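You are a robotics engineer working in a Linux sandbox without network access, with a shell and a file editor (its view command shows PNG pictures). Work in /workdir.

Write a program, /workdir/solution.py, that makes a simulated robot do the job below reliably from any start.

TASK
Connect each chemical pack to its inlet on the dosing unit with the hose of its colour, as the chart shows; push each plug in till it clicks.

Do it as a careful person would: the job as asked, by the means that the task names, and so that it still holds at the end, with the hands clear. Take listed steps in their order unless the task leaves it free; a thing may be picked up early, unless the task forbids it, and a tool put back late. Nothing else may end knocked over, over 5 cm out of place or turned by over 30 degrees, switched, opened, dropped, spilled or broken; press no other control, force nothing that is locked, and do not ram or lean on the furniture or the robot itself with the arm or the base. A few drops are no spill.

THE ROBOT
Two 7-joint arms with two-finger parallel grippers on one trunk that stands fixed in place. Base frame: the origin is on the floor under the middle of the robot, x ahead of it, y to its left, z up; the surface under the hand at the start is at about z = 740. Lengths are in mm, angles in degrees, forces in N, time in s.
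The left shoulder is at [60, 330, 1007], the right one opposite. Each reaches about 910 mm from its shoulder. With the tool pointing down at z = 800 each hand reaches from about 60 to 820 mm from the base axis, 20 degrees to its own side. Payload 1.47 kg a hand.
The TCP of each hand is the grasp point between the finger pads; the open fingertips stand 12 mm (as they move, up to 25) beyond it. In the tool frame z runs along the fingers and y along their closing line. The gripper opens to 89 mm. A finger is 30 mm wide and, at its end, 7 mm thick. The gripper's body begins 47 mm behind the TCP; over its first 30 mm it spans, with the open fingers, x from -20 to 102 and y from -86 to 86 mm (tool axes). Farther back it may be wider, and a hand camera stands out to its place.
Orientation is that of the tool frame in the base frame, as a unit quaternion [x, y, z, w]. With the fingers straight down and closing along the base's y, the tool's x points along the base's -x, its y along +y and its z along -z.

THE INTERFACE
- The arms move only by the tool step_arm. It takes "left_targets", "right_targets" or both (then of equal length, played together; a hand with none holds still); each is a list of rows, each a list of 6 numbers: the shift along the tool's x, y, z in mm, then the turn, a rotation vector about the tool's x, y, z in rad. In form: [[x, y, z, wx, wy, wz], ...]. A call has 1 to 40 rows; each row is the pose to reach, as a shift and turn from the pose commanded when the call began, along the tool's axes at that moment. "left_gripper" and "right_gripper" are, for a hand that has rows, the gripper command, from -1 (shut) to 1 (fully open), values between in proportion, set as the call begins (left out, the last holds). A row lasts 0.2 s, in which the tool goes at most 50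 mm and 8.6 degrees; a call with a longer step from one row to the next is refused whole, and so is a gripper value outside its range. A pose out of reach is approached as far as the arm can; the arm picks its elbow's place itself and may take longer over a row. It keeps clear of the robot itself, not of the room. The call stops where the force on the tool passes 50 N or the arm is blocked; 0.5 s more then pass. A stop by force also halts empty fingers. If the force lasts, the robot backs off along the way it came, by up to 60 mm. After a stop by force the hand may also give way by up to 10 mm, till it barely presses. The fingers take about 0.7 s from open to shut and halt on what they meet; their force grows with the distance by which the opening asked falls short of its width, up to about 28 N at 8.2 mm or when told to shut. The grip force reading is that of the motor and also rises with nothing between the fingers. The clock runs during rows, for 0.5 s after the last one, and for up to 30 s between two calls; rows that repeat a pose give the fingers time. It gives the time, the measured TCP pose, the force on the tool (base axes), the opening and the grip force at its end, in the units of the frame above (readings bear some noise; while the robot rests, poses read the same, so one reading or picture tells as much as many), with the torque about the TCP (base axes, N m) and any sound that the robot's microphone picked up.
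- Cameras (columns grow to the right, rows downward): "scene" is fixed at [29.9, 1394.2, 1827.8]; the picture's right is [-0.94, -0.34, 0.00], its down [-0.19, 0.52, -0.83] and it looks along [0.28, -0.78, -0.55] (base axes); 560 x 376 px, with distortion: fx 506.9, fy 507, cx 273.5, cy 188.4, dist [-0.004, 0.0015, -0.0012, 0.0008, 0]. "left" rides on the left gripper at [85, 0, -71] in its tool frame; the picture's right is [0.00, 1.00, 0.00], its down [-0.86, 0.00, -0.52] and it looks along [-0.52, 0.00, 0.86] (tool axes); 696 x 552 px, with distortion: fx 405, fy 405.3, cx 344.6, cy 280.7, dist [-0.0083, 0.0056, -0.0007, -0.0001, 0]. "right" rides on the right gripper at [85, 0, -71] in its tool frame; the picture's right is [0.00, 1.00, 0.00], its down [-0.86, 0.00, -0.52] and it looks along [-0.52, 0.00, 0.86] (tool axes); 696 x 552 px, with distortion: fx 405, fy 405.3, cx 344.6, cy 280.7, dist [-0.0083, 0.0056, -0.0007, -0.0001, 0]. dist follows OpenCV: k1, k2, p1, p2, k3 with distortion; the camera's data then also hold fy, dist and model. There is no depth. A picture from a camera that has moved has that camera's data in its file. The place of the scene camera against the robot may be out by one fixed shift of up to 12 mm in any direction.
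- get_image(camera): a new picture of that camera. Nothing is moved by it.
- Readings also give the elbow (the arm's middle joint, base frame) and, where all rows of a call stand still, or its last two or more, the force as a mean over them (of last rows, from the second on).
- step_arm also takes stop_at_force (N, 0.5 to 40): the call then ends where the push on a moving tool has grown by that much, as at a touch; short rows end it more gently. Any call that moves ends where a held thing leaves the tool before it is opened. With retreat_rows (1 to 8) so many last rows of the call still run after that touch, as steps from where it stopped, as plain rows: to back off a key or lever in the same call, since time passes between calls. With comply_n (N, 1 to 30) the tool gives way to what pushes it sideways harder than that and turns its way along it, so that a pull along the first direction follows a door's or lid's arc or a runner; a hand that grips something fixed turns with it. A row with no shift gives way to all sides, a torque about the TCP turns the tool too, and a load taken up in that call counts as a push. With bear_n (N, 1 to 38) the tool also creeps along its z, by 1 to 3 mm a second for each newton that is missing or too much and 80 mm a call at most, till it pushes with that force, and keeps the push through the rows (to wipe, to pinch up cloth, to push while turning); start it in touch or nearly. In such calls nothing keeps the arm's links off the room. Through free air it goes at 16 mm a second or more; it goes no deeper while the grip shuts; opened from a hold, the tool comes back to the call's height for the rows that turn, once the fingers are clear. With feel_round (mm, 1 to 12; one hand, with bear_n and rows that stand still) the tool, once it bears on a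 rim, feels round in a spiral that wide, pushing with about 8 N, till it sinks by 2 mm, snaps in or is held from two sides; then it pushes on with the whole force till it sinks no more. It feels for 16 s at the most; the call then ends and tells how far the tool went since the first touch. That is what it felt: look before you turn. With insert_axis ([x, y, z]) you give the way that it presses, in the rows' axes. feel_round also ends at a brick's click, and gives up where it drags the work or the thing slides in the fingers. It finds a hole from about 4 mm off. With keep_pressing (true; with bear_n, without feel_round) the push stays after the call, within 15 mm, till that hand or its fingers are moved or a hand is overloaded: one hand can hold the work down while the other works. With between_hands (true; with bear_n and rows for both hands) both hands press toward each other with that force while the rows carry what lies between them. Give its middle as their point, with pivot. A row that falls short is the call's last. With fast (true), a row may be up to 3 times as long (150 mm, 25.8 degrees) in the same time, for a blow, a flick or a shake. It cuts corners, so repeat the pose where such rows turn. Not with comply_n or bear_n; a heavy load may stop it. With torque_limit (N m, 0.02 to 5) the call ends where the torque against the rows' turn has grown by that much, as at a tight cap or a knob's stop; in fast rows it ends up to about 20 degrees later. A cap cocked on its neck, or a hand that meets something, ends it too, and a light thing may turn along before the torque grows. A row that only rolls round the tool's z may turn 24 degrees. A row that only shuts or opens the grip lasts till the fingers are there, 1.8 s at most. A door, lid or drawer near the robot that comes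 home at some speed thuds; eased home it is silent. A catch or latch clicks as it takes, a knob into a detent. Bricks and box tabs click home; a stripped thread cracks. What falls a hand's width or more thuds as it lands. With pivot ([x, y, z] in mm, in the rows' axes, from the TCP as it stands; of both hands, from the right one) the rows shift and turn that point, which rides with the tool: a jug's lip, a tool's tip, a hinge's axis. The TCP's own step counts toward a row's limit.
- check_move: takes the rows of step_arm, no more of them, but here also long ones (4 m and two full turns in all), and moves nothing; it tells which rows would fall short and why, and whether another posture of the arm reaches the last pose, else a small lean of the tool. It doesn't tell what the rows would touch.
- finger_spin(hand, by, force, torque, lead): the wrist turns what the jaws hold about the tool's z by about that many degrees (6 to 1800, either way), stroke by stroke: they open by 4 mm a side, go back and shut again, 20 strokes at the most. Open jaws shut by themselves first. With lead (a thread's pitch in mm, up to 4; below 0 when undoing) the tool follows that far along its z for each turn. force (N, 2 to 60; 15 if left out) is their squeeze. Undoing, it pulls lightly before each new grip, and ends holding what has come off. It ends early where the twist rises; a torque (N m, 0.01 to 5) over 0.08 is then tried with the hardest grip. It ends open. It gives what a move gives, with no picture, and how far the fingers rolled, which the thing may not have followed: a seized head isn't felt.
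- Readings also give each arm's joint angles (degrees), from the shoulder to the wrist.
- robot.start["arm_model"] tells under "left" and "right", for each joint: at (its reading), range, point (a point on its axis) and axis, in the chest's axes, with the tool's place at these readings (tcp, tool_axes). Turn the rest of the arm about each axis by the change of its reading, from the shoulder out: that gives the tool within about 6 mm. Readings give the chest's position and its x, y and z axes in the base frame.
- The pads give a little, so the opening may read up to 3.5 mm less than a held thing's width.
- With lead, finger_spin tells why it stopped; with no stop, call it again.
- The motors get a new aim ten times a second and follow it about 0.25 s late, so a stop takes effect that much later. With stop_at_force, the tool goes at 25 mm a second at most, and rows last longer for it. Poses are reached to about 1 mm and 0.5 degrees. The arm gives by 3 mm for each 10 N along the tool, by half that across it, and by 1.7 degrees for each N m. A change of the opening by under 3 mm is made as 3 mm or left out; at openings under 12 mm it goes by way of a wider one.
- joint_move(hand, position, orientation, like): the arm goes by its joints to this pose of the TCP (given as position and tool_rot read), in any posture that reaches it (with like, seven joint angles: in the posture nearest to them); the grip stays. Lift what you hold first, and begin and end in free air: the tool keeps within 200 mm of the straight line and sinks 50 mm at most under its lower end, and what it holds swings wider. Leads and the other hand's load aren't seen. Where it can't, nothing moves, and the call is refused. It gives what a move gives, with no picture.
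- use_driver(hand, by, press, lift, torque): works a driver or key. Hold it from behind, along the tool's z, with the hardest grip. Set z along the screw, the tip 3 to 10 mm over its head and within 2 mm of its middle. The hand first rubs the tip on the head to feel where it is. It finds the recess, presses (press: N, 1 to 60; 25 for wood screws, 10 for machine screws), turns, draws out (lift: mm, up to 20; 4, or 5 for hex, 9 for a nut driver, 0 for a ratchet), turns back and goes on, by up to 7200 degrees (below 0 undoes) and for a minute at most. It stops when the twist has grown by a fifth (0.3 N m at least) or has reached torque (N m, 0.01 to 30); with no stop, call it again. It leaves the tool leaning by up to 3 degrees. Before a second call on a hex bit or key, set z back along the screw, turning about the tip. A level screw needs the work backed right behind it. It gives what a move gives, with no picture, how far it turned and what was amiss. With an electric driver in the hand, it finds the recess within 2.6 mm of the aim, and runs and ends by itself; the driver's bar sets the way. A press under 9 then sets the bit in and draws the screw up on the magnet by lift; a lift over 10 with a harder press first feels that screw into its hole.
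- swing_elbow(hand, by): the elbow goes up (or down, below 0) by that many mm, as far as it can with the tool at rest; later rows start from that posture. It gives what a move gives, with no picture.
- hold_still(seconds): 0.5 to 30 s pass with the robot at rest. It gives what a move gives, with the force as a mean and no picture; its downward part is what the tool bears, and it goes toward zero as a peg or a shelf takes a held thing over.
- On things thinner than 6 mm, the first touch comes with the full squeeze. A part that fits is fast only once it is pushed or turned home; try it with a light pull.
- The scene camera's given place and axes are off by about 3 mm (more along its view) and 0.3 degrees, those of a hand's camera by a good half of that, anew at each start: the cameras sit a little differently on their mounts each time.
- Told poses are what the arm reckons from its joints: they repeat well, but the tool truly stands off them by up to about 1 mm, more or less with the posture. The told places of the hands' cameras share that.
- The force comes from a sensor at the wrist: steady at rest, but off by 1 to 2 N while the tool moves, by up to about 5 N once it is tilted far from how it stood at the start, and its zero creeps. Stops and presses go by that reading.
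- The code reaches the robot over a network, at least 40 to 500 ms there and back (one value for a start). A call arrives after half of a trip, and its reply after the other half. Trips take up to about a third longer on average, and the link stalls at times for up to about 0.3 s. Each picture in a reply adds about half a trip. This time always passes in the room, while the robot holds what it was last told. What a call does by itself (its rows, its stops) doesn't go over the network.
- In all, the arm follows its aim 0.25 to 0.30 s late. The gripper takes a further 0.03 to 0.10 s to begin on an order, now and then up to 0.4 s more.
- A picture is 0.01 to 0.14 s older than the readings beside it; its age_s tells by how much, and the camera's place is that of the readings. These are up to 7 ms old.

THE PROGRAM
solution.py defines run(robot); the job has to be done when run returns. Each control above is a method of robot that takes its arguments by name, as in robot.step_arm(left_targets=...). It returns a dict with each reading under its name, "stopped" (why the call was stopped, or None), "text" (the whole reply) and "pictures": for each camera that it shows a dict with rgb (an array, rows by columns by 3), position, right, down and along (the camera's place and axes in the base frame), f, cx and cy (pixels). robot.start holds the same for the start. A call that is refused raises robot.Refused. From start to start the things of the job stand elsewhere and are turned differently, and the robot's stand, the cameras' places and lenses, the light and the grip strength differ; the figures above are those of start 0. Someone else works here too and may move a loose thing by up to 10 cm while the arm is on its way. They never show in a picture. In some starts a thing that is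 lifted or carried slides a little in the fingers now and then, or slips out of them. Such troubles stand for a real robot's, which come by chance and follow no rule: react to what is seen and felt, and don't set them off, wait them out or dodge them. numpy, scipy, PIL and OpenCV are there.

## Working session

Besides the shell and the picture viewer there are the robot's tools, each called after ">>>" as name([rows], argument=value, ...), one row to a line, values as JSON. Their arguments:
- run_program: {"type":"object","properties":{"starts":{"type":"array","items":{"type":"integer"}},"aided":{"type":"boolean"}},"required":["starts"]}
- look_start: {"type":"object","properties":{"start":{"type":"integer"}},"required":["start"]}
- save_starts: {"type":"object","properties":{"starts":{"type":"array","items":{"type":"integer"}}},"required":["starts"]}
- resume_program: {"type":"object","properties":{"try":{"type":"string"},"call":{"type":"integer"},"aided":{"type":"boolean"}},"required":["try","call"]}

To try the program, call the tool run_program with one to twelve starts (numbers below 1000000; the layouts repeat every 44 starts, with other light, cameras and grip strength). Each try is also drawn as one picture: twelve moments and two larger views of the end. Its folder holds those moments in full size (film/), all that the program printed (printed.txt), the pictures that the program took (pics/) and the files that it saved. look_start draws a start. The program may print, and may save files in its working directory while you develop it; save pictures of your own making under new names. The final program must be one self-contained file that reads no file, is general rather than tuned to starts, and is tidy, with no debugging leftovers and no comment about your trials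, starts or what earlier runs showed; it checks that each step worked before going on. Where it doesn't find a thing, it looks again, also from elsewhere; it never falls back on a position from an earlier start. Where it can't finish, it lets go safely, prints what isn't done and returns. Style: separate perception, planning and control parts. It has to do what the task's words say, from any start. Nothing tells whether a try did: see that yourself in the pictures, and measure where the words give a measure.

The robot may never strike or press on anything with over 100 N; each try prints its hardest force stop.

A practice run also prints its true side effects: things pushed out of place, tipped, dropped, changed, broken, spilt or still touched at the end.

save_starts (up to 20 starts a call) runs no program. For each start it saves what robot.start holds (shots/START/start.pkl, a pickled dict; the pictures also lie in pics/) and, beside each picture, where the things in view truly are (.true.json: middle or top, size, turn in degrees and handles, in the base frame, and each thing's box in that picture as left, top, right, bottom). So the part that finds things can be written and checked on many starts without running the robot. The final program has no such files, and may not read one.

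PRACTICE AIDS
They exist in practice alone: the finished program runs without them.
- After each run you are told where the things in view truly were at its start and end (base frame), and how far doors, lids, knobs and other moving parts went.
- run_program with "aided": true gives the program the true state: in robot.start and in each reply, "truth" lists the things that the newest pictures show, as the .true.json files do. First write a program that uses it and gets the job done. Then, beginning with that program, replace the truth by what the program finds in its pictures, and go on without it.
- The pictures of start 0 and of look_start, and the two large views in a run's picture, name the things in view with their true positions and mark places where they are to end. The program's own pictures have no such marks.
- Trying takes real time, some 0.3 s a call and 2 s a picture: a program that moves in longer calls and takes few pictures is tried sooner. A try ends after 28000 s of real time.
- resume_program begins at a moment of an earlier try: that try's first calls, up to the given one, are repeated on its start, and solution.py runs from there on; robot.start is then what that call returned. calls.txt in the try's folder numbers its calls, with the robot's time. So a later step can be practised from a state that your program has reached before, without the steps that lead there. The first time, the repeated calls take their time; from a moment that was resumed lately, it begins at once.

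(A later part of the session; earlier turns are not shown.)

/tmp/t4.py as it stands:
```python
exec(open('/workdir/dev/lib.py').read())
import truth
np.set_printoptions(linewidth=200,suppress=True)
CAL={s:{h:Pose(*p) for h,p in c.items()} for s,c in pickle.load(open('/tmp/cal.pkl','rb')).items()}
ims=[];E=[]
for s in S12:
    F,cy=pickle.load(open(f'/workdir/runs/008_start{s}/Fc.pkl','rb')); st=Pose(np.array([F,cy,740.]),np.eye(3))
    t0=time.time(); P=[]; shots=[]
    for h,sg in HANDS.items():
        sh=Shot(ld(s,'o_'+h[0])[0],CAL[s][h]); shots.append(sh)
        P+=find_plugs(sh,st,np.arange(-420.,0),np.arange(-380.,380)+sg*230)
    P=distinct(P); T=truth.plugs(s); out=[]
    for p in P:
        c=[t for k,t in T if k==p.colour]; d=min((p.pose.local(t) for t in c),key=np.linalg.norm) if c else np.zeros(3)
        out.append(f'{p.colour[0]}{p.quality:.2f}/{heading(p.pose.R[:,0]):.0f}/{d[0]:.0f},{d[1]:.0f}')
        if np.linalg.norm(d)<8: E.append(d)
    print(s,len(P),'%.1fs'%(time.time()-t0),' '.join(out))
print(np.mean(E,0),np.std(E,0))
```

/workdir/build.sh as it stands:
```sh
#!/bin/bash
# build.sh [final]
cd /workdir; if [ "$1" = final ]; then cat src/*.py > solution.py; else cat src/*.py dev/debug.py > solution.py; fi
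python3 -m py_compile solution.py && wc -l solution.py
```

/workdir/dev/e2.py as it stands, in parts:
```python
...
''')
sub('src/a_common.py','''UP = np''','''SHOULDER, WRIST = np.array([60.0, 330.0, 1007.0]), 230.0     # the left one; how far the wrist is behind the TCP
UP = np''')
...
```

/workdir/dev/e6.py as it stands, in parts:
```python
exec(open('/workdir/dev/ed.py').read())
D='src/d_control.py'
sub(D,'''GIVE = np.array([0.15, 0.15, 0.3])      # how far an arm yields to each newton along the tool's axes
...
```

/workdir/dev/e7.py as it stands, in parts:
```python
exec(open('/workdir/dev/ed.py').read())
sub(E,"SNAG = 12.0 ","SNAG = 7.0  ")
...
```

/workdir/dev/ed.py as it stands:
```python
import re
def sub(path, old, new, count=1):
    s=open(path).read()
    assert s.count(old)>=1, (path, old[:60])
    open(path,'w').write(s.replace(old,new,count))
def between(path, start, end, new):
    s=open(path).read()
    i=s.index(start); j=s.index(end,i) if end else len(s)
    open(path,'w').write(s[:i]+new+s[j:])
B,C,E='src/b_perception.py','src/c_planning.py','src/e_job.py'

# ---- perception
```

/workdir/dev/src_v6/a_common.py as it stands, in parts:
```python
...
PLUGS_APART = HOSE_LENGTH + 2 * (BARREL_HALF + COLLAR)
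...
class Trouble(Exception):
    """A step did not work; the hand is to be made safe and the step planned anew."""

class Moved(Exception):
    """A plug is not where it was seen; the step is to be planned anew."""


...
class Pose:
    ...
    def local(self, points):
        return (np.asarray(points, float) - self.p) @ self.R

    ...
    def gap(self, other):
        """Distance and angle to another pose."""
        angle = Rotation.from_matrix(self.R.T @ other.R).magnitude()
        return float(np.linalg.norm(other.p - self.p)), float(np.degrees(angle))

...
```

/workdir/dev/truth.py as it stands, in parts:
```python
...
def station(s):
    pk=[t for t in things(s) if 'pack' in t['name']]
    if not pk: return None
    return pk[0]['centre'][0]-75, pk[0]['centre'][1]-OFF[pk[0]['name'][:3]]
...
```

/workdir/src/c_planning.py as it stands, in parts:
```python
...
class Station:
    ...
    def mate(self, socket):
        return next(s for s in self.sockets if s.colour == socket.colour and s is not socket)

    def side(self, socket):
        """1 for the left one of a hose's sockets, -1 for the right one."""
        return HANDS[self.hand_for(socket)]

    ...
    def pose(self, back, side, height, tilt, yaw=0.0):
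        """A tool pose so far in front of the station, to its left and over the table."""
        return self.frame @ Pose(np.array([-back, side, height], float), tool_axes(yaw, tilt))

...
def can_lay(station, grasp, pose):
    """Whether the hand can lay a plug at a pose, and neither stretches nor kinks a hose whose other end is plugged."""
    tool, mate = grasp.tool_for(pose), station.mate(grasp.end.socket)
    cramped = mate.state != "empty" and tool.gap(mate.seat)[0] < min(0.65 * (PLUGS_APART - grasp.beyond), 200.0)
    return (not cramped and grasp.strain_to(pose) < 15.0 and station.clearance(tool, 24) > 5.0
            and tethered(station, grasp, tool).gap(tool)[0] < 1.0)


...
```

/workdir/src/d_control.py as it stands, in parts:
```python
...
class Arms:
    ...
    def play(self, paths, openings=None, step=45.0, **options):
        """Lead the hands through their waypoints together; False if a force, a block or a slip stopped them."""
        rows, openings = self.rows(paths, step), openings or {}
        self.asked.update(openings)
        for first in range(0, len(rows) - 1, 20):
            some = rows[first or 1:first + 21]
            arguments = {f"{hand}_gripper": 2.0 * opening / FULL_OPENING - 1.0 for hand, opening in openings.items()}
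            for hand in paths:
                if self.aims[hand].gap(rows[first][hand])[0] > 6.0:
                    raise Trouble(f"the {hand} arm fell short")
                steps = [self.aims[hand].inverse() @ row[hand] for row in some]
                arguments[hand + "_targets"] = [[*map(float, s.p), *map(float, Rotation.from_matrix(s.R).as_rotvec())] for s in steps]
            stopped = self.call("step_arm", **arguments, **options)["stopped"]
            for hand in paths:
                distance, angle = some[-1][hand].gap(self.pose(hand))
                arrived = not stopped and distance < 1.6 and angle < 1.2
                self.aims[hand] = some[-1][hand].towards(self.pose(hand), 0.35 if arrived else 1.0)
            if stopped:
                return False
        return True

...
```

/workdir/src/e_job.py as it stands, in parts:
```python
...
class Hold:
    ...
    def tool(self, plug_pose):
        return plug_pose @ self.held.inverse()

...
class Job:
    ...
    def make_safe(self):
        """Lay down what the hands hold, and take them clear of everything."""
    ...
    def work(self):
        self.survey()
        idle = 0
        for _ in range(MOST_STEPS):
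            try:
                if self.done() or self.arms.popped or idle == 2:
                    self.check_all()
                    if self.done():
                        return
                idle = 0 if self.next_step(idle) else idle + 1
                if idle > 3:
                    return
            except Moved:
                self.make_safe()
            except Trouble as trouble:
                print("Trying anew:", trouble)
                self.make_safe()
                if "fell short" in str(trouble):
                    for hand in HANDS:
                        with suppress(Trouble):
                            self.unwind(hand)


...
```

View /workdir/dev/m.png

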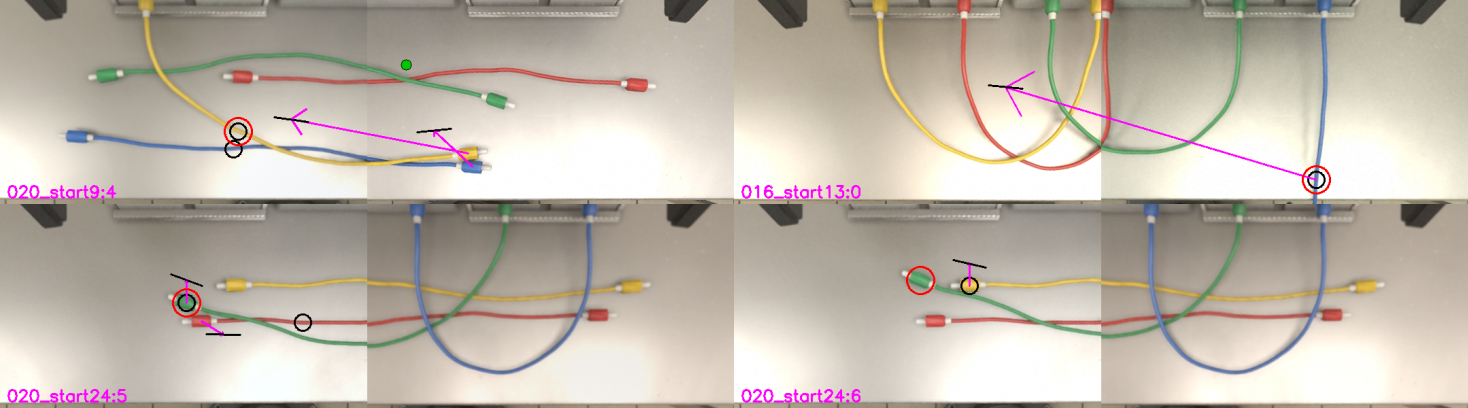

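```bash
cd /workdir && python3 - <<'EOF'
exec(open('dev/ed.py').read())
sub(C,'''    cramped = mate.state != "empty" and tool.gap(mate.seat)[0] < min(0.65 * (PLUGS_APART - grasp.beyond), 200.0)
''','''    aside = station.side(grasp.end.socket) * mate.pose.local(tool.p)[1]
    cramped = mate.state != "empty" and aside < min(0.4 * (PLUGS_APART - grasp.beyond), 150.0)
''')
EOF
./build.sh; python3 dev/t4.py 020_start9:4 016_start13:0 020_start9:10 020_start25:7; grep "^#7 " runs/016_start13/log.txt | cut -c1-170
```

```text
2234 solution.py
020_start9:4  yR:d31+26 bR:d32+4 [('drag', 'yellow', 'left')] 2.4 s
016_start13:0  bL:d35+1 [('drag', 'blue', 'right')] 0.2 s
020_start9:10  [('plug', 'red', 'left'), ('plug', 'red', 'right')] 0.2 s
020_start25:7  [('plug', 'yellow', 'left')] 0.2 s
#7    . r 3 P(253.1 -351.1 826.1|1.7 0.1 -0.1) F [-0.2 0.4 0.5] o18.8 J 36 -72 -57 176 -56 74 -148 t675/9  
```

View /workdir/dev/m.png

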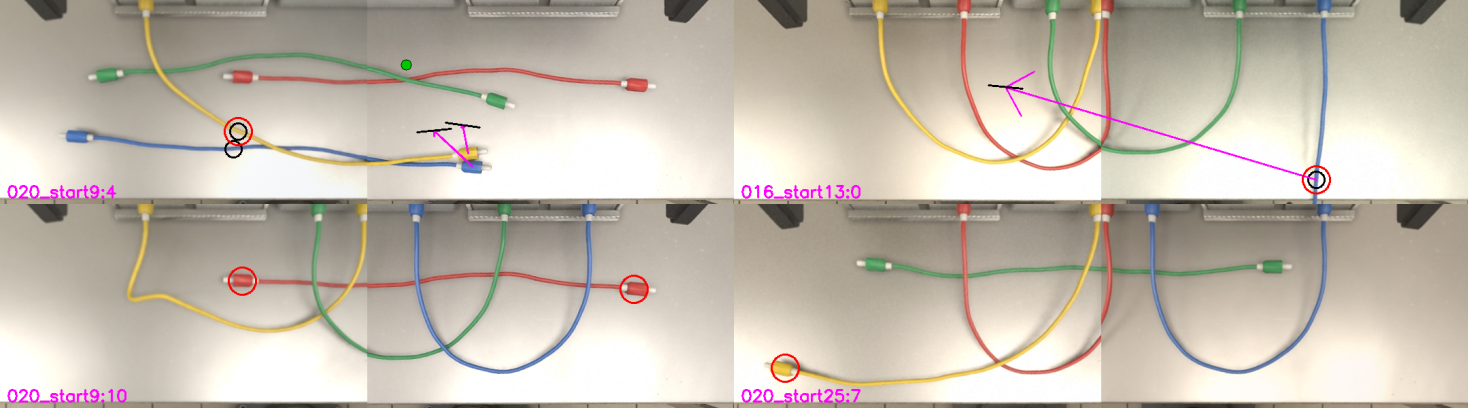

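```bash
cd /workdir && sed -n 1,310p src/b_perception.py
```

```text
# ======================================================================================
# Perception
# ======================================================================================

class Shot:
    """A picture with its camera; error is where that camera truly sits, in its told axes."""

    def __init__(self, picture, error=None):
        axes = np.column_stack([picture[key] for key in ("right", "down", "along")]).astype(float)
        self.rgb = picture["rgb"]
        told = Pose(np.asarray(picture["position"], float), axes)
        self.camera = told @ error if error else told
        self.focal = np.array([picture["f"], picture.get("fy", picture["f"])], float)
        self.middle = np.array([picture["cx"], picture["cy"]], float)
        self.dist = np.asarray(picture.get("dist", np.zeros(5)), float)

    def _distorted(self, xy):
        k1, k2, p1, p2, k3 = self.dist
        x, y = xy[..., 0], xy[..., 1]
        r2 = x * x + y * y
        radial = 1 + r2 * (k1 + r2 * (k2 + r2 * k3))
        return np.stack([x * radial + 2 * p1 * x * y + p2 * (r2 + 2 * x * x),
                         y * radial + 2 * p2 * x * y + p1 * (r2 + 2 * y * y)], -1)

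    def project(self, points):
        local = self.camera.local(points)
        xy = np.clip(local[..., :2] / np.maximum(local[..., 2:], 1e-3), -1.3, 1.3)
        return self._distorted(xy) * self.focal + self.middle

    def ray(self, pixel):
        seen = (np.asarray(pixel, float) - self.middle) / self.focal
        xy = seen
        for _ in range(3):
            xy = xy + seen - self._distorted(xy)
        return unit(self.camera.R @ np.r_[xy, 1.0])

    def pixel_size(self, point):
        return float(self.camera.local(point)[2] / self.focal[0])

    def sample(self, image, points):
        return sample(image, self.project(points))

    @cached_property
    def balanced(self):
        rgb = cv2.GaussianBlur(self.rgb.astype(np.float32), (0, 0), 0.7)
        some = rgb[::4, ::4].reshape(-1, 3)
        top = some.max(1)
        plain = some[(top > 50) & (top < 245) & (some.min(1) > 0.6 * top)]
        if len(plain) > 100:
            rgb /= np.median(plain / plain.mean(1, keepdims=True), axis=0)
        return rgb

    @cached_property
    def whiteness(self):
        """The logarithm of the weakest channel: low on what is dark or coloured."""
        return np.log(self.balanced.min(2) + 12.0)

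    @cached_property
    def colours(self):
        """For each colour, how fully each pixel shows it: 1 on it and 0 off it."""
        r, g, b = np.moveaxis(self.balanced, 2, 0)
        tint = ((r - (g + b) / 2) + 0.866j * (g - b)) / (self.balanced.max(2) + 10.0)
        fields = {}
        for name, (hue, saturation) in COLOURS.items():
            t = tint * np.exp(-1j * np.radians(hue)) / saturation
            off_hue = np.maximum(np.abs(t.imag) - 0.15 * t.real, 0.0)
            fields[name] = np.clip(t.real - 1.6 * off_hue, 0.0, 1.0).astype(np.float32)
        return fields


def sample(image, pixels):
    """Values of an image at any pixel places; NaN outside it."""
    where = [pixels[..., 1], pixels[..., 0]]
    return ndimage.map_coordinates(image, where, order=1, cval=np.nan, output=np.float32)


def find_edges(image, pixels, normals, reach):
    """Along each normal, the offset in pixels at which the image falls most, and by how much."""
    steps = np.arange(-np.ceil(reach) - 2.0, np.ceil(reach) + 2.1, 0.5)
    profiles = sample(image, pixels[:, None] + steps[:, None] * normals[:, None])
    fall = np.nan_to_num(-ndimage.gaussian_filter1d(profiles, 1.8, axis=1, order=1, mode="nearest"))
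    best = np.argmax((fall * np.exp(-0.25 * (steps / reach) ** 2))[:, 2:-2], axis=1) + 2
    before, peak, after = (fall[np.arange(len(best)), best + k] for k in (-1, 0, 1))
    between = np.clip(0.5 * (after - before) / np.maximum(2 * peak - before - after, 1e-6), -1, 1)
    return steps[best] + 0.5 * between, 6.0 * peak


def crossing(rays):
    """The point nearest to rays given as (origin, direction), and how far the worst one misses it."""
    origins, directions = (np.array(part) for part in zip(*rays))
    across = np.eye(3) - directions[:, :, None] * directions[:, None, :]
    point = np.linalg.lstsq(across.sum(0), np.einsum("nij,nj->i", across, origins), rcond=None)[0]
    return point, float(np.linalg.norm(np.einsum("nij,nj->ni", across, point - origins), axis=1).max())


def grid(xs, ys, zs):
    """Points for all combinations of the values, without the axes that have only one."""
    return np.stack(np.meshgrid(xs, ys, zs, indexing="ij"), -1).squeeze().astype(float)


# --------------------------------------------------------------------------- the cameras

# Straight parts of the outline of a fully open finger in the tool frame: their two ends,
# and a direction that leads off the finger.
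FINGER_OUTLINE = [((14.3, 47.8, 12.0), (14.3, 50.6, 12.0), (1, 0, 1)),
                  ((11.0, 44.4, 11.0), (-10.0, 44.4, 11.0), (0, -1, 0)),
                  ((-14.3, 44.4, 7.0), (-14.3, 44.4, -8.0), (0, -1, 0)),
                  ((15.0, 52.15, 9.0), (15.0, 52.15, 2.5), (0, 1, 0))]


def mount_pose(error):
    """A camera's error as a pose in its own axes, from three shifts and a roll."""
    return Pose(np.asarray(error[:3], float), turn(UP, error[3]))


def camera_error(shots, tool):
    """How a hand's camera sits off its told place, from the outline of the open fingers; or None.

    The shots look at different backgrounds; tool is the hand's pose in the first one.
    """
    shot = shots[0]
    darkness = -np.max([s.balanced.mean(2) for s in shots], axis=0)
    points, normals = [], []
    for (start, end, off), side in itertools.product(FINGER_OUTLINE, ([1, 1, 1], [1, -1, 1])):
        line = tool.apply(np.linspace(start, end, 10) * side)
        a, b, outside = shot.project([line[0], line[-1], line[0] + tool.R @ np.multiply(off, side)])
        normal = unit([b[1] - a[1], a[0] - b[0]])
        points.append(line)
        normals.append(np.tile(normal * np.sign(normal @ (outside - a)), (len(line), 1)))
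    points, normals = shot.camera.local(np.vstack(points)), np.vstack(normals)

    def pixels(error):
        return shot.project(shot.camera.apply(mount_pose(error).local(points)))

    error = np.zeros(4)
    for reach in (18.0, 6.0, 2.5):
        offsets, strength = find_edges(darkness, pixels(error), normals, reach)
        found = pixels(error) + offsets[:, None] * normals
        misses = lambda e: ((pixels(e) - found) * normals).sum(1) * (strength > 15.0)
        error = least_squares(lambda e: np.r_[misses(e), e * [0.2, 0.2, 0.1, 3.0]], error, loss="soft_l1", f_scale=0.5).x
    fits = (strength > 15.0) & (np.abs(misses(error)) < 1.0)
    return mount_pose(error) if fits.mean() > 0.7 else None


# --------------------------------------------------------------------------- the station

def pack_disc_rays(shot):
    """Rays to the packs' sockets in a picture, by colour: each is a coloured ellipse with a dark middle."""
    rays = {}
    for colour, strength in shot.colours.items():
        outlines, _ = cv2.findContours((strength > 0.5).astype(np.uint8), cv2.RETR_EXTERNAL, cv2.CHAIN_APPROX_NONE)
        best = 0.08
        for outline in (o for o in outlines if len(o) > 30):
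            middle, sizes, angle = cv2.fitEllipse(outline)
            if not 8 < min(sizes) < 200 or max(sizes) > 3.5 * min(sizes):
                continue
            to_round = turn(UP, angle)[:2, :2] / (np.array(sizes) / 2)
            misfit = np.std(np.linalg.norm((outline[:, 0] - middle) @ to_round, axis=1))
            bright = shot.balanced.max(2)
            ring = middle + 0.65 * unit([[1, 0], [0, 1], [-1, 0], [0, -1]]) @ np.linalg.inv(to_round)
            if misfit < best and sample(bright, np.array([middle]))[0] < 0.7 * sample(bright, ring).min():
                best, rays[colour] = misfit, (shot.camera.p, shot.ray(middle))
    return rays


def locate_packs(shots):
    """The sockets of those packs that are seen from two places or more."""
    sightings = [pack_disc_rays(shot) for shot in shots]
    packs = {}
    for colour in COLOURS:
        rays = [seen[colour] for seen in sightings if colour in seen]
        for some in (c for n in range(len(rays), 1, -1) for c in itertools.combinations(rays, n)):
            point, miss = crossing(some)
            spread = min(a[1] @ b[1] for a, b in itertools.combinations(some, 2))
            if miss < 3.0 and spread < 0.99 and 25.0 < point[2] - TABLE < STATION_HEIGHT:
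                packs[colour] = point
                break
    return packs


def station_frame(sockets):
    """A frame on the table under the middle of the station's front, its x leading into the sockets."""
    sockets = np.array(list(sockets))
    middle = sockets.mean(0)
    along = np.linalg.svd(sockets[:, :2] - middle[:2])[2][0]
    inward = np.array([along[1], -along[0]])
    return Pose(np.r_[middle[:2], TABLE], axis_frame(heading(inward * np.sign(inward @ middle[:2]))))


RING = np.array([[0.0, np.cos(a), np.sin(a)] for a in np.linspace(0, 2 * np.pi, 48, endpoint=False)])


def socket_contrast(shot, face, places, radius):
    """How much each place of an upright face looks like a light-rimmed hole in a darker disc."""
    def rise(inner, outer):
        low, high = (shot.sample(shot.whiteness, face.apply(places[..., None, :] + r * RING[::2])) for r in (inner, outer))
        return np.clip(np.nan_to_num(high - low), -0.1, 0.35).mean(-1)

    return rise(radius - 1.6, radius + 1.6) + 0.5 * rise(HOLE_R - 1.5, HOLE_R + 0.4)


def find_socket(shot, face, radius, search):
    """Where a socket with a disc of this radius lies on an upright face, near that frame's origin; or None."""
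    span = np.arange(-search, search + 0.1, 0.8)
    places = grid([0.0], span, span).reshape(-1, 3)
    fit = np.r_[places[np.argmax(socket_contrast(shot, face, places, radius))][1:], radius, HOLE_R]
    spokes = np.vstack([RING, RING[::2]])
    on_disc = np.arange(len(spokes)) < len(RING)

    def pixels(fit, extra=0.0):
        radii = np.where(on_disc, fit[2], fit[3]) + extra
        return shot.project(face.apply(np.r_[0.0, fit[:2]] + radii[:, None] * spokes))

    size = shot.pixel_size(face.p)
    for reach in (1.5, 0.8):
        normals = unit(pixels(fit, 1.0) - pixels(fit))
        offsets, strength = find_edges(-shot.whiteness, pixels(fit), normals, reach / size)
        found, clear = pixels(fit) + offsets[:, None] * normals, strength > np.where(on_disc, 0.12, 0.06)
        misses = lambda f: size * ((pixels(f) - found) * normals).sum(1)
        fit = least_squares(lambda f: np.r_[misses(f) * clear, f[2:] - [radius, HOLE_R]], fit, loss="cauchy", f_scale=0.2).x
    good = clear & (np.abs(misses(fit)) < 0.2 + 0.5 * size)
    if good[on_disc].mean() + 0.5 * good[~on_disc].mean() < 0.62 or abs(fit[2] - radius) > 1.2:
        return None
    return face.apply(np.r_[0.0, fit[:2]])


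def locate_inlets(shots, station, packs):
    """The inlets between the packs, at the height of the packs' sockets; right to left."""
    places = station.local(list(packs.values()))
    ys = np.arange(places[places[:, 1] < 0, 1].max() + PACK_HALF_WIDTH,
                   places[places[:, 1] > 0, 1].min() - PACK_HALF_WIDTH, 1.0)
    tried = grid([0.0], ys, places[:, 2].mean() + np.arange(-8.0, 8.1, 1.0))
    contrast = np.max([socket_contrast(shot, station, tried, INLET_DISC_R) for shot in shots], axis=0)
    inlets = []
    for _ in COLOURS:
        best = np.unravel_index(np.argmax(contrast), contrast.shape)
        contrast[np.abs(ys - ys[best[0]]) < 2.5 * INLET_DISC_R] = -1.0
        found = locate_socket(shots, Pose(station.apply(tried[best]), station.R), INLET_DISC_R)
        if found is not None:
            inlets.append(found)
    return sorted(inlets, key=lambda point: station.local(point)[1])


def locate_socket(shots, guess, radius):
    """A socket's middle from all pictures that show its disc; on the guessed face if only one does."""
    seen = [(shot.camera.p, find_socket(shot, guess, radius, 6.0)) for shot in shots]
    seen = [(eye, point) for eye, point in seen if point is not None]
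    if not seen:
        return None
    rays = [(eye, unit(point - eye)) for eye, point in seen]
    if min(a[1] @ b[1] for a in rays for b in rays) > 0.98:
        return np.mean([point for _, point in seen], axis=0)
    return crossing(rays)[0]


def upright_view(shot, image, face, ys, zs):
    """An upright face as one would read it: rows run down and columns to the right."""
    return shot.sample(image, face.apply(grid([0.0], ys[::-1], zs[::-1]))).T


def glyph(patch):
    """The one dark sign that lies wholly inside a patch, scaled to a standard height; or None."""
    if patch.size == 0 or np.isnan(patch).any():
        return None
    paper, ink = np.percentile(patch, [80, 3])
    dark = np.clip((paper - patch) / max(paper - ink, 1e-3), 0, 1).astype(np.float32)
    _, _, boxes, _ = cv2.connectedComponentsWithStats((dark > 0.5).astype(np.uint8))
    inside = [(area, x, y, w, h) for x, y, w, h, area in boxes[1:]
              if x > 0 and y > 0 and x + w < patch.shape[1] and y + h < patch.shape[0] and h > 0.3 * patch.shape[0]]
    if not inside or paper - ink < 0.25:
        return None
    _, x, y, w, h = max(inside)
    side = max(w, h)
    square = np.zeros((h, side), np.float32)
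    square[:, (side - w) // 2:(side - w) // 2 + w] = dark[y:y + h, x:x + w]
    sign = cv2.GaussianBlur(cv2.resize(square, (32, 32), interpolation=cv2.INTER_AREA), (0, 0), 1.2).ravel()
    return unit(sign - sign.mean())


def inlet_number(shots, inlet):
    """The look of the number over an inlet."""
    for shot in sorted(shots, key=lambda s: abs(inlet.local(s.camera.p)[1])):
        ys, zs = np.arange(-16.0, 16.0, 0.25), np.arange(INLET_DISC_R + 0.5, INLET_DISC_R + 32.0, 0.25)
        sign = glyph(upright_view(shot, shot.whiteness, inlet, ys, zs))
        if sign is not None:
            return sign
    return None


def chart_numbers(shot, station):
    """For each colour, the look of the number that follows its bar on the chart."""
    face = station @ Pose(np.array([CHART_BEHIND, 0.0, 0.0]), np.eye(3))
    ys, zs = np.arange(-200.0, 200.0, 0.4), np.arange(STATION_HEIGHT, 460.0, 0.4)
    paper = upright_view(shot, shot.whiteness, face, ys, zs)
    signs = {}
    for colour, strength in shot.colours.items():
        mask = (upright_view(shot, strength, face, ys, zs) > 0.5).astype(np.uint8)
        _, _, boxes, _ = cv2.connectedComponentsWithStats(mask)
        for x, y, w, h, area in boxes[1:]:
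            if area > 0.85 * w * h and 4 * h < w < 10 * h and h > 10:
                sign = glyph(paper[max(y - h, 0):y + 2 * h, x + w + h // 2:x + w + 5 * h])
                if sign is not None:
                    signs[colour] = sign
    return signs


def read_chart(chart, numbers):
    """Which inlet each colour goes to, as an index into numbers; None unless the match is clear."""
```

```bash
cd /workdir && sed -n 310,462p src/b_perception.py; sed -n 508,614p src/b_perception.py
```

```text
    """Which inlet each colour goes to, as an index into numbers; None unless the match is clear."""
    if len(chart) < len(COLOURS) or len(numbers) < len(COLOURS) or any(n is None for n in numbers):
        return None
    likeness = np.array(list(chart.values())) @ np.array(numbers).T
    rows, columns = linear_sum_assignment(-likeness)
    if likeness[rows, columns].min() < 0.6 or (likeness.argmax(1) == columns).sum() < len(COLOURS) - 1:
        return None
    return dict(zip(chart, columns))


# --------------------------------------------------------------------------- the plugs

OCTAGON = RING[3::6] / np.cos(np.pi / 8)
BARREL = np.vstack([OCTAGON * r + [x, 0.0, 0.0] for x, r in (
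    (BARREL_HALF, BARREL_R), (TAPER - BARREL_HALF, BARREL_R), (-BARREL_HALF, TAPER_R))])

# How far a plug may be from a guess: along, across and up in mm; roll, pitch and yaw in degrees.
ROUGHLY_FLAT = (6.0, 6.0, 0.3, 1.0, 1.0, 10.0)
ON_THE_TABLE = (6.0, 6.0, 3.0, 6.0, 5.0, 10.0)


@dataclass
class Plug:
    """The pose has its origin in the middle of the barrel and its x towards the tip."""
    colour: str
    pose: Pose
    quality: float


def plug_outline(shot, pose):
    """Points of a plug where its colour ends in a picture, and the outward normals there."""
    pixels, size = shot.project(pose.apply(BARREL)), shot.pixel_size(pose.p)
    hull = cv2.convexHull(pixels.astype(np.float32), returnPoints=False).ravel()
    points, normals = [], []
    for i, j in zip(hull, np.roll(hull, -1)):
        side = pixels[j] - pixels[i]
        count = int(round(np.linalg.norm(side) * size / 1.5))
        if count:
            normal = unit([side[1], -side[0]])
            points.extend(BARREL[i] + np.outer((np.arange(count) + 0.5) / count, BARREL[j] - BARREL[i]))
            normals.extend([normal * np.sign(normal @ (pixels[i] - pixels.mean(0)))] * count)
    eye = unit(pose.local(shot.camera.p))
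    if eye[0] < -0.3:
        foot = np.array([-BARREL_HALF, 0.0, 0.0])
        arc = foot + COLLAR_R * RING[::2][RING[::2] @ unit(eye * [0, 1, 1]) > 0.45]
        points.extend(arc)
        normals.extend(unit(shot.project(pose.apply(foot)) - shot.project(pose.apply(arc))))
    return np.array(points).reshape(-1, 3), np.array(normals).reshape(-1, 2)


def fit_plug(shots, colour, guess, spread, reaches=(4.0, 2.5, 1.5, 1.0)):
    """Fit the barrel's outline to pictures; the quality is the share of it that is borne out.

    The seventh unknown is by how many pixels the colour fades out short of the true edge.
    """
    shots = [shot for shot in shots if shot.pixel_size(guess.p) > 0.1]
    change, quality = np.zeros(7), 0.0

    def posed(change):
        return guess @ Pose(change[:3], axis_frame(change[5], change[4], change[3]))

    for reach in reaches if shots else ():
        pose, edges = posed(change), []
        for shot in shots:
            points, normals = plug_outline(shot, pose)
            if len(points):
                pixels, size = shot.project(pose.apply(points)), shot.pixel_size(pose.p)
                offsets, strength = find_edges(shot.colours[colour], pixels, normals, max(reach / size, 1.5))
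                edges.append((shot, points, normals, pixels + offsets[:, None] * normals, strength > 0.2, size))
        if not edges:
            break
        clear = np.concatenate([edge[4] for edge in edges])

        def misses(change):
            pose = posed(change)
            return np.concatenate([(((shot.project(pose.apply(points)) - found) * normals).sum(1) - change[6]) * size
                                   for shot, points, normals, found, _, size in edges])

        def costs(change):
            m = misses(change) * clear / (0.3 * reach)
            return np.r_[0.6 * reach * np.sign(m) * np.sqrt(np.log1p(m * m)), change[:6] / spread, change[6] - 0.4]

        change = least_squares(costs, change, max_nfev=12).x
        slack = 0.5 + 0.6 * max(edge[5] for edge in edges)
        quality = float(np.mean(clear & (np.abs(misses(change)) < slack)))
    return Plug(colour, posed(change), quality)


def lying_plug(shots, plug):
    """A plug on the table from two near views: flat on it, unless they clearly show that it rests on something."""
    free = fit_plug(shots, plug.colour, plug.pose, ON_THE_TABLE)
    along = free.pose.R[:, 0]
    if abs(pitch_of(along)) > 4.0 or free.pose.p[2] > TABLE + BARREL_R + 2.0:
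        return free
    flat = Pose(np.r_[free.pose.p[:2], TABLE + BARREL_R], axis_frame(heading(along)))
    return fit_plug(shots, plug.colour, flat, ROUGHLY_FLAT, reaches=(1.5, 1.0))


# Seen from behind, the colour along the top of a plug ends at the barrel's front, begins at the
# collar's foot and ends at the hose.
RIDGE = np.array([[BARREL_HALF, 0.0, BARREL_R - 0.4], [-BARREL_HALF, 0.0, COLLAR_R], [-BARREL_HALF - COLLAR, 0.0, HOSE_R - 1.0]])
RIDGE_STEPS = np.array([-1.0, 1.0, -1.0])


def ridge_steps(shot, colour, pose, points, across):
    """How sharply the colour changes at ridge points of a plug, in the way that it should there."""
    def strength(offset):
        return np.mean([shot.sample(shot.colours[colour], pose.apply(points + offset * across + [0.0, y, 0.0]))
                        for y in (-1.5, -0.5, 0.5, 1.5)], axis=0)

    return RIDGE_STEPS * np.nan_to_num(sum(strength(d) - strength(-d) for d in (0.25, 0.7))) / 2


def upward_in(shot, pose):
    """The direction, in a plug's frame, that runs towards its front in a picture taken from behind it."""
    upward = np.cross([0.0, 1.0, 0.0], unit(pose.local(shot.camera.p) * [1, 0, 1]))
    return upward * np.sign(upward[2])


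def held_plug(shot, colour, guess):
    """The pose of a plug between the pads, where it can only have slid and pitched; or None."""
    upward = upward_in(shot, guess)
    shifts, pitches = np.arange(-10.0, 10.1, 0.2), np.arange(-20.0, 20.1, 0.5)
    points = np.array([RIDGE @ axis_frame(0.0, pitch).T for pitch in pitches]) + shifts[:, None, None, None] * upward
    steps = ridge_steps(shot, colour, guess, points, upward)
    scores = steps.sum(-1) + steps.min(-1) - 0.002 * shifts[:, None] ** 2 - 0.0005 * pitches ** 2
    i, j = np.unravel_index(np.argmax(scores), scores.shape)
    if steps[i, j].min() < 0.05 or steps[i, j].sum() < 0.6:
        return None
    return guess.slid(shifts[i] * upward).turned(0.0, pitches[j])


def plug_standoff(shot, colour, seat):
    """How far the plug in a socket stands out of its seat, going by its white collar; None if no plug shows."""
    outs = grid(np.arange(-6.0, 12.1, 0.25), [0.0, -2.0, 2.0, -4.0, 4.0], [0.0]).reshape(-1, 3)
    steps = ridge_steps(shot, colour, seat, RIDGE - outs[:, None], upward_in(shot, seat))[:, 1:]
    best = np.argmax(steps.sum(-1) + steps.min(-1) - 0.02 * np.abs(outs[:, 1]))
    return float(outs[best, 0]) if steps[best].min() > 0.05 and steps[best].sum() > 0.25 else None


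def is_bare(shot, colour, seat, radius):
    """Whether a socket is in plain view, with nothing of its colour before it."""
    barrel = seat.apply(grid([-10.0, -7.0], [-4.0, 0.0, 4.0], [0.0]))
    return not shows([shot], barrel, [colour]).any() and find_socket(shot, seat.slid([BARREL_HALF, 0.0, 0.0]), radius, 6.0) is not None


# Places round a plug, in its own frame, that show its colour (weight above 0) or do not.
PLUG_PATTERN = np.array(
    [(x, y, 1 / 28) for x in np.linspace(-10, 12, 7) for y in (-7.0, -2.5, 2.5, 7.0)]
    + [(x, y, -1 / 24) for x in np.linspace(-12, 12, 6) for y in (-13.0, 13.0)]
    + [(x, y, -1 / 12) for x in (-19.5, 19.5) for y in (-7.0, 0.0, 7.0)]
    + [(x, y, -np.sign(x) / 40) for x in (-31.0, -27.0, 27.0, 31.0) for y in (-1.5, 1.5)])

def hose_stretches(shot, frame, xs, ys, colour):
    """Poses along the straight, single stretches of a hose on the table, with x along the hose."""
    strength = np.nan_to_num(shot.sample(shot.colours[colour], frame.apply(grid(xs, ys, [HOSE_R]))))
    smooth = cv2.GaussianBlur(strength, (0, 0), 2.5)
    gx, gy = np.gradient(smooth)
    xx, xy, yy = (cv2.GaussianBlur(a * b, (0, 0), 7.0) for a, b in ((gx, gx), (gx, gy), (gy, gy)))
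    straight = np.hypot(xx - yy, 2 * xy) > 0.85 * (xx + yy)
    thin = cv2.blur(strength, (19, 19)) < 0.52
    stretches = []
    for i, j in np.argwhere((smooth > 0.5) & (smooth >= ndimage.maximum_filter(smooth, 3) - 0.03) & straight & thin):
        place = frame.apply([xs[i], ys[j], HOSE_R])
        if all(np.linalg.norm(place - other.p) > 10.0 for other in stretches):
            across = 0.5 * np.degrees(np.arctan2(2 * xy[i, j], xx[i, j] - yy[i, j]))
            stretches.append(Pose(place, frame.R @ axis_frame(across + 90.0)))
    return stretches


def table_span(frame, middle, half_depth=400.0, half_width=400.0):
    """A stretch of the table round a point, as the frame and the xs and ys in it."""
    x, y, _ = frame.local(middle)
    xs = np.arange(max(x - half_depth, -TABLE_DEPTH - 60.0), min(x + half_depth, 0.0))
    return frame, xs, np.arange(y - half_width, y + half_width)


@dataclass
class Scene:
    """The loose plugs, and the pictures of the table in which they were found."""
    plugs: list
    shots: list

    def strength(self, points, colour):
        """How fully each point has the colour in the picture that was taken from nearest to it."""
        values = np.array([shot.sample(shot.colours[colour], points) for shot in self.shots])
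        distances = np.array([np.linalg.norm(points - shot.camera.p, axis=-1) for shot in self.shots])
        nearest = np.where(np.isnan(values), np.inf, distances).argmin(0)
        return np.nan_to_num(np.take_along_axis(values, nearest[None], 0)[0])


# --------------------------------------------------------------------------- how the hoses lie

@dataclass
class Course:
    """A loose hose that runs along the table: its x in the station's frame, for ys that rise by 1 mm."""
    xs: np.ndarray
    ys: np.ndarray

    def at(self, ys):
        """NaN beyond its ends."""
        return np.interp(ys, self.ys, self.xs, left=np.nan, right=np.nan)


@dataclass
class Crossing:
    top: str
    under: str
    y: float


def hose_course(scene, frame, colour):
    """The course of a hose, bridged where others hide it; None unless it runs along the table."""
    xs, ys = np.arange(-TABLE_DEPTH, 0.0), np.arange(-TABLE_HALF_WIDTH, TABLE_HALF_WIDTH)
    strength = ndimage.gaussian_filter(scene.strength(frame.apply(grid(xs, ys, [1.5 * HOSE_R])), colour), (2.2, 1.0))
    seen = ndimage.binary_opening(strength.max(0) > 0.38, np.ones(7))
    plugs = [frame.local(plug.pose.p)[1] for plug in scene.plugs if plug.colour == colour]
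    if len(plugs) == 2:
        seen &= (ys > min(plugs) - BARREL_HALF) & (ys < max(plugs) + BARREL_HALF)
    if seen.sum() < 200:
        return None
    span = np.arange(ys[seen][0], ys[seen][-1] + 1)
    return Course(ndimage.median_filter(np.interp(span, ys[seen], xs[strength.argmax(0)][seen]), 15, mode="nearest"), span)


class Tangle:
    """The courses of the wholly loose hoses, and which lies on which where they cross."""

    def __init__(self, scene, frame, colours):
        self.courses = {colour: course for colour in colours if (course := hose_course(scene, frame, colour))}
        self.crossings = []
        for pair in itertools.combinations(self.courses, 2):
            first, second = (self.courses[colour] for colour in pair)
            offsets = np.nan_to_num(first.xs - second.at(first.ys))
            apart = np.flatnonzero(np.abs(offsets) > 2.5)
            for before, after in zip(apart, apart[1:]):
                if offsets[before] * offsets[after] < 0:
                    ys = np.arange(first.ys[before] - 4.0, first.ys[after] + 5.0)
                    top, under = sorted(pair, key=lambda colour: -self.bareness(scene, frame, colour, ys))
                    self.crossings.append(Crossing(top, under, float(ys.mean())))

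    def bareness(self, scene, frame, colour, ys):
        """How much of a stretch of a hose is in view."""
        points = frame.apply(np.c_[self.courses[colour].at(ys), ys, np.full(len(ys), 2.3 * HOSE_R)])
        points = points[np.isfinite(points[:, 0])]
        return sum(np.nansum(shot.sample(shot.colours[colour], points)) for shot in scene.shots) / max(len(points), 1)

    def lying_on(self, colour):
        return {crossing.top for crossing in self.crossings if crossing.under == colour}

    def above(self, colour):
        """The hoses that lie on a hose, and those that lie on them."""
        found = self.lying_on(colour)
        for _ in COLOURS:
            found = found.union(*map(self.lying_on, found))
        return found

    def met(self, colour, side):
        """The crossings of a hose, in turn from its left (side 1) or its right end."""
        return sorted((c for c in self.crossings if colour in (c.top, c.under)), key=lambda c: -side * c.y)
```

```bash
cd /workdir && python3 - <<'EOF'
exec(open('dev/ed.py').read())
sub(E,'''            except Trouble as trouble:
                print("Trying anew:", trouble)
                self.make_safe()
                if "fell short" in str(trouble):
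''','''            except (Trouble, ValueError) as trouble:      # the latter from a fit to a picture that makes no sense
                print("Trying anew:", trouble)
                self.make_safe()
                if isinstance(trouble, FellShort):
''')
sub(E,'''    except Trouble as trouble:
        print("Stopped:", trouble)''','''    except (Trouble, ValueError) as trouble:
        print("Stopped:", trouble)''')
sub('src/a_common.py','''class Moved(Exception):''','''class FellShort(Trouble):
    """An arm did not get to where it was sent; it may have wound itself into a poor posture."""


class Moved(Exception):''')
sub('src/d_control.py','raise Trouble(f"the {hand} arm fell short")','raise FellShort(f"the {hand} arm fell short")',2)
EOF
grep -n "fell short" src/*.py; ./build.sh; cp -r src dev/src_v7
```

```text
src/d_control.py:73:                    raise FellShort(f"the {hand} arm fell short")
src/d_control.py:92:                raise FellShort(f"the {hand} arm fell short")
2238 solution.py
```

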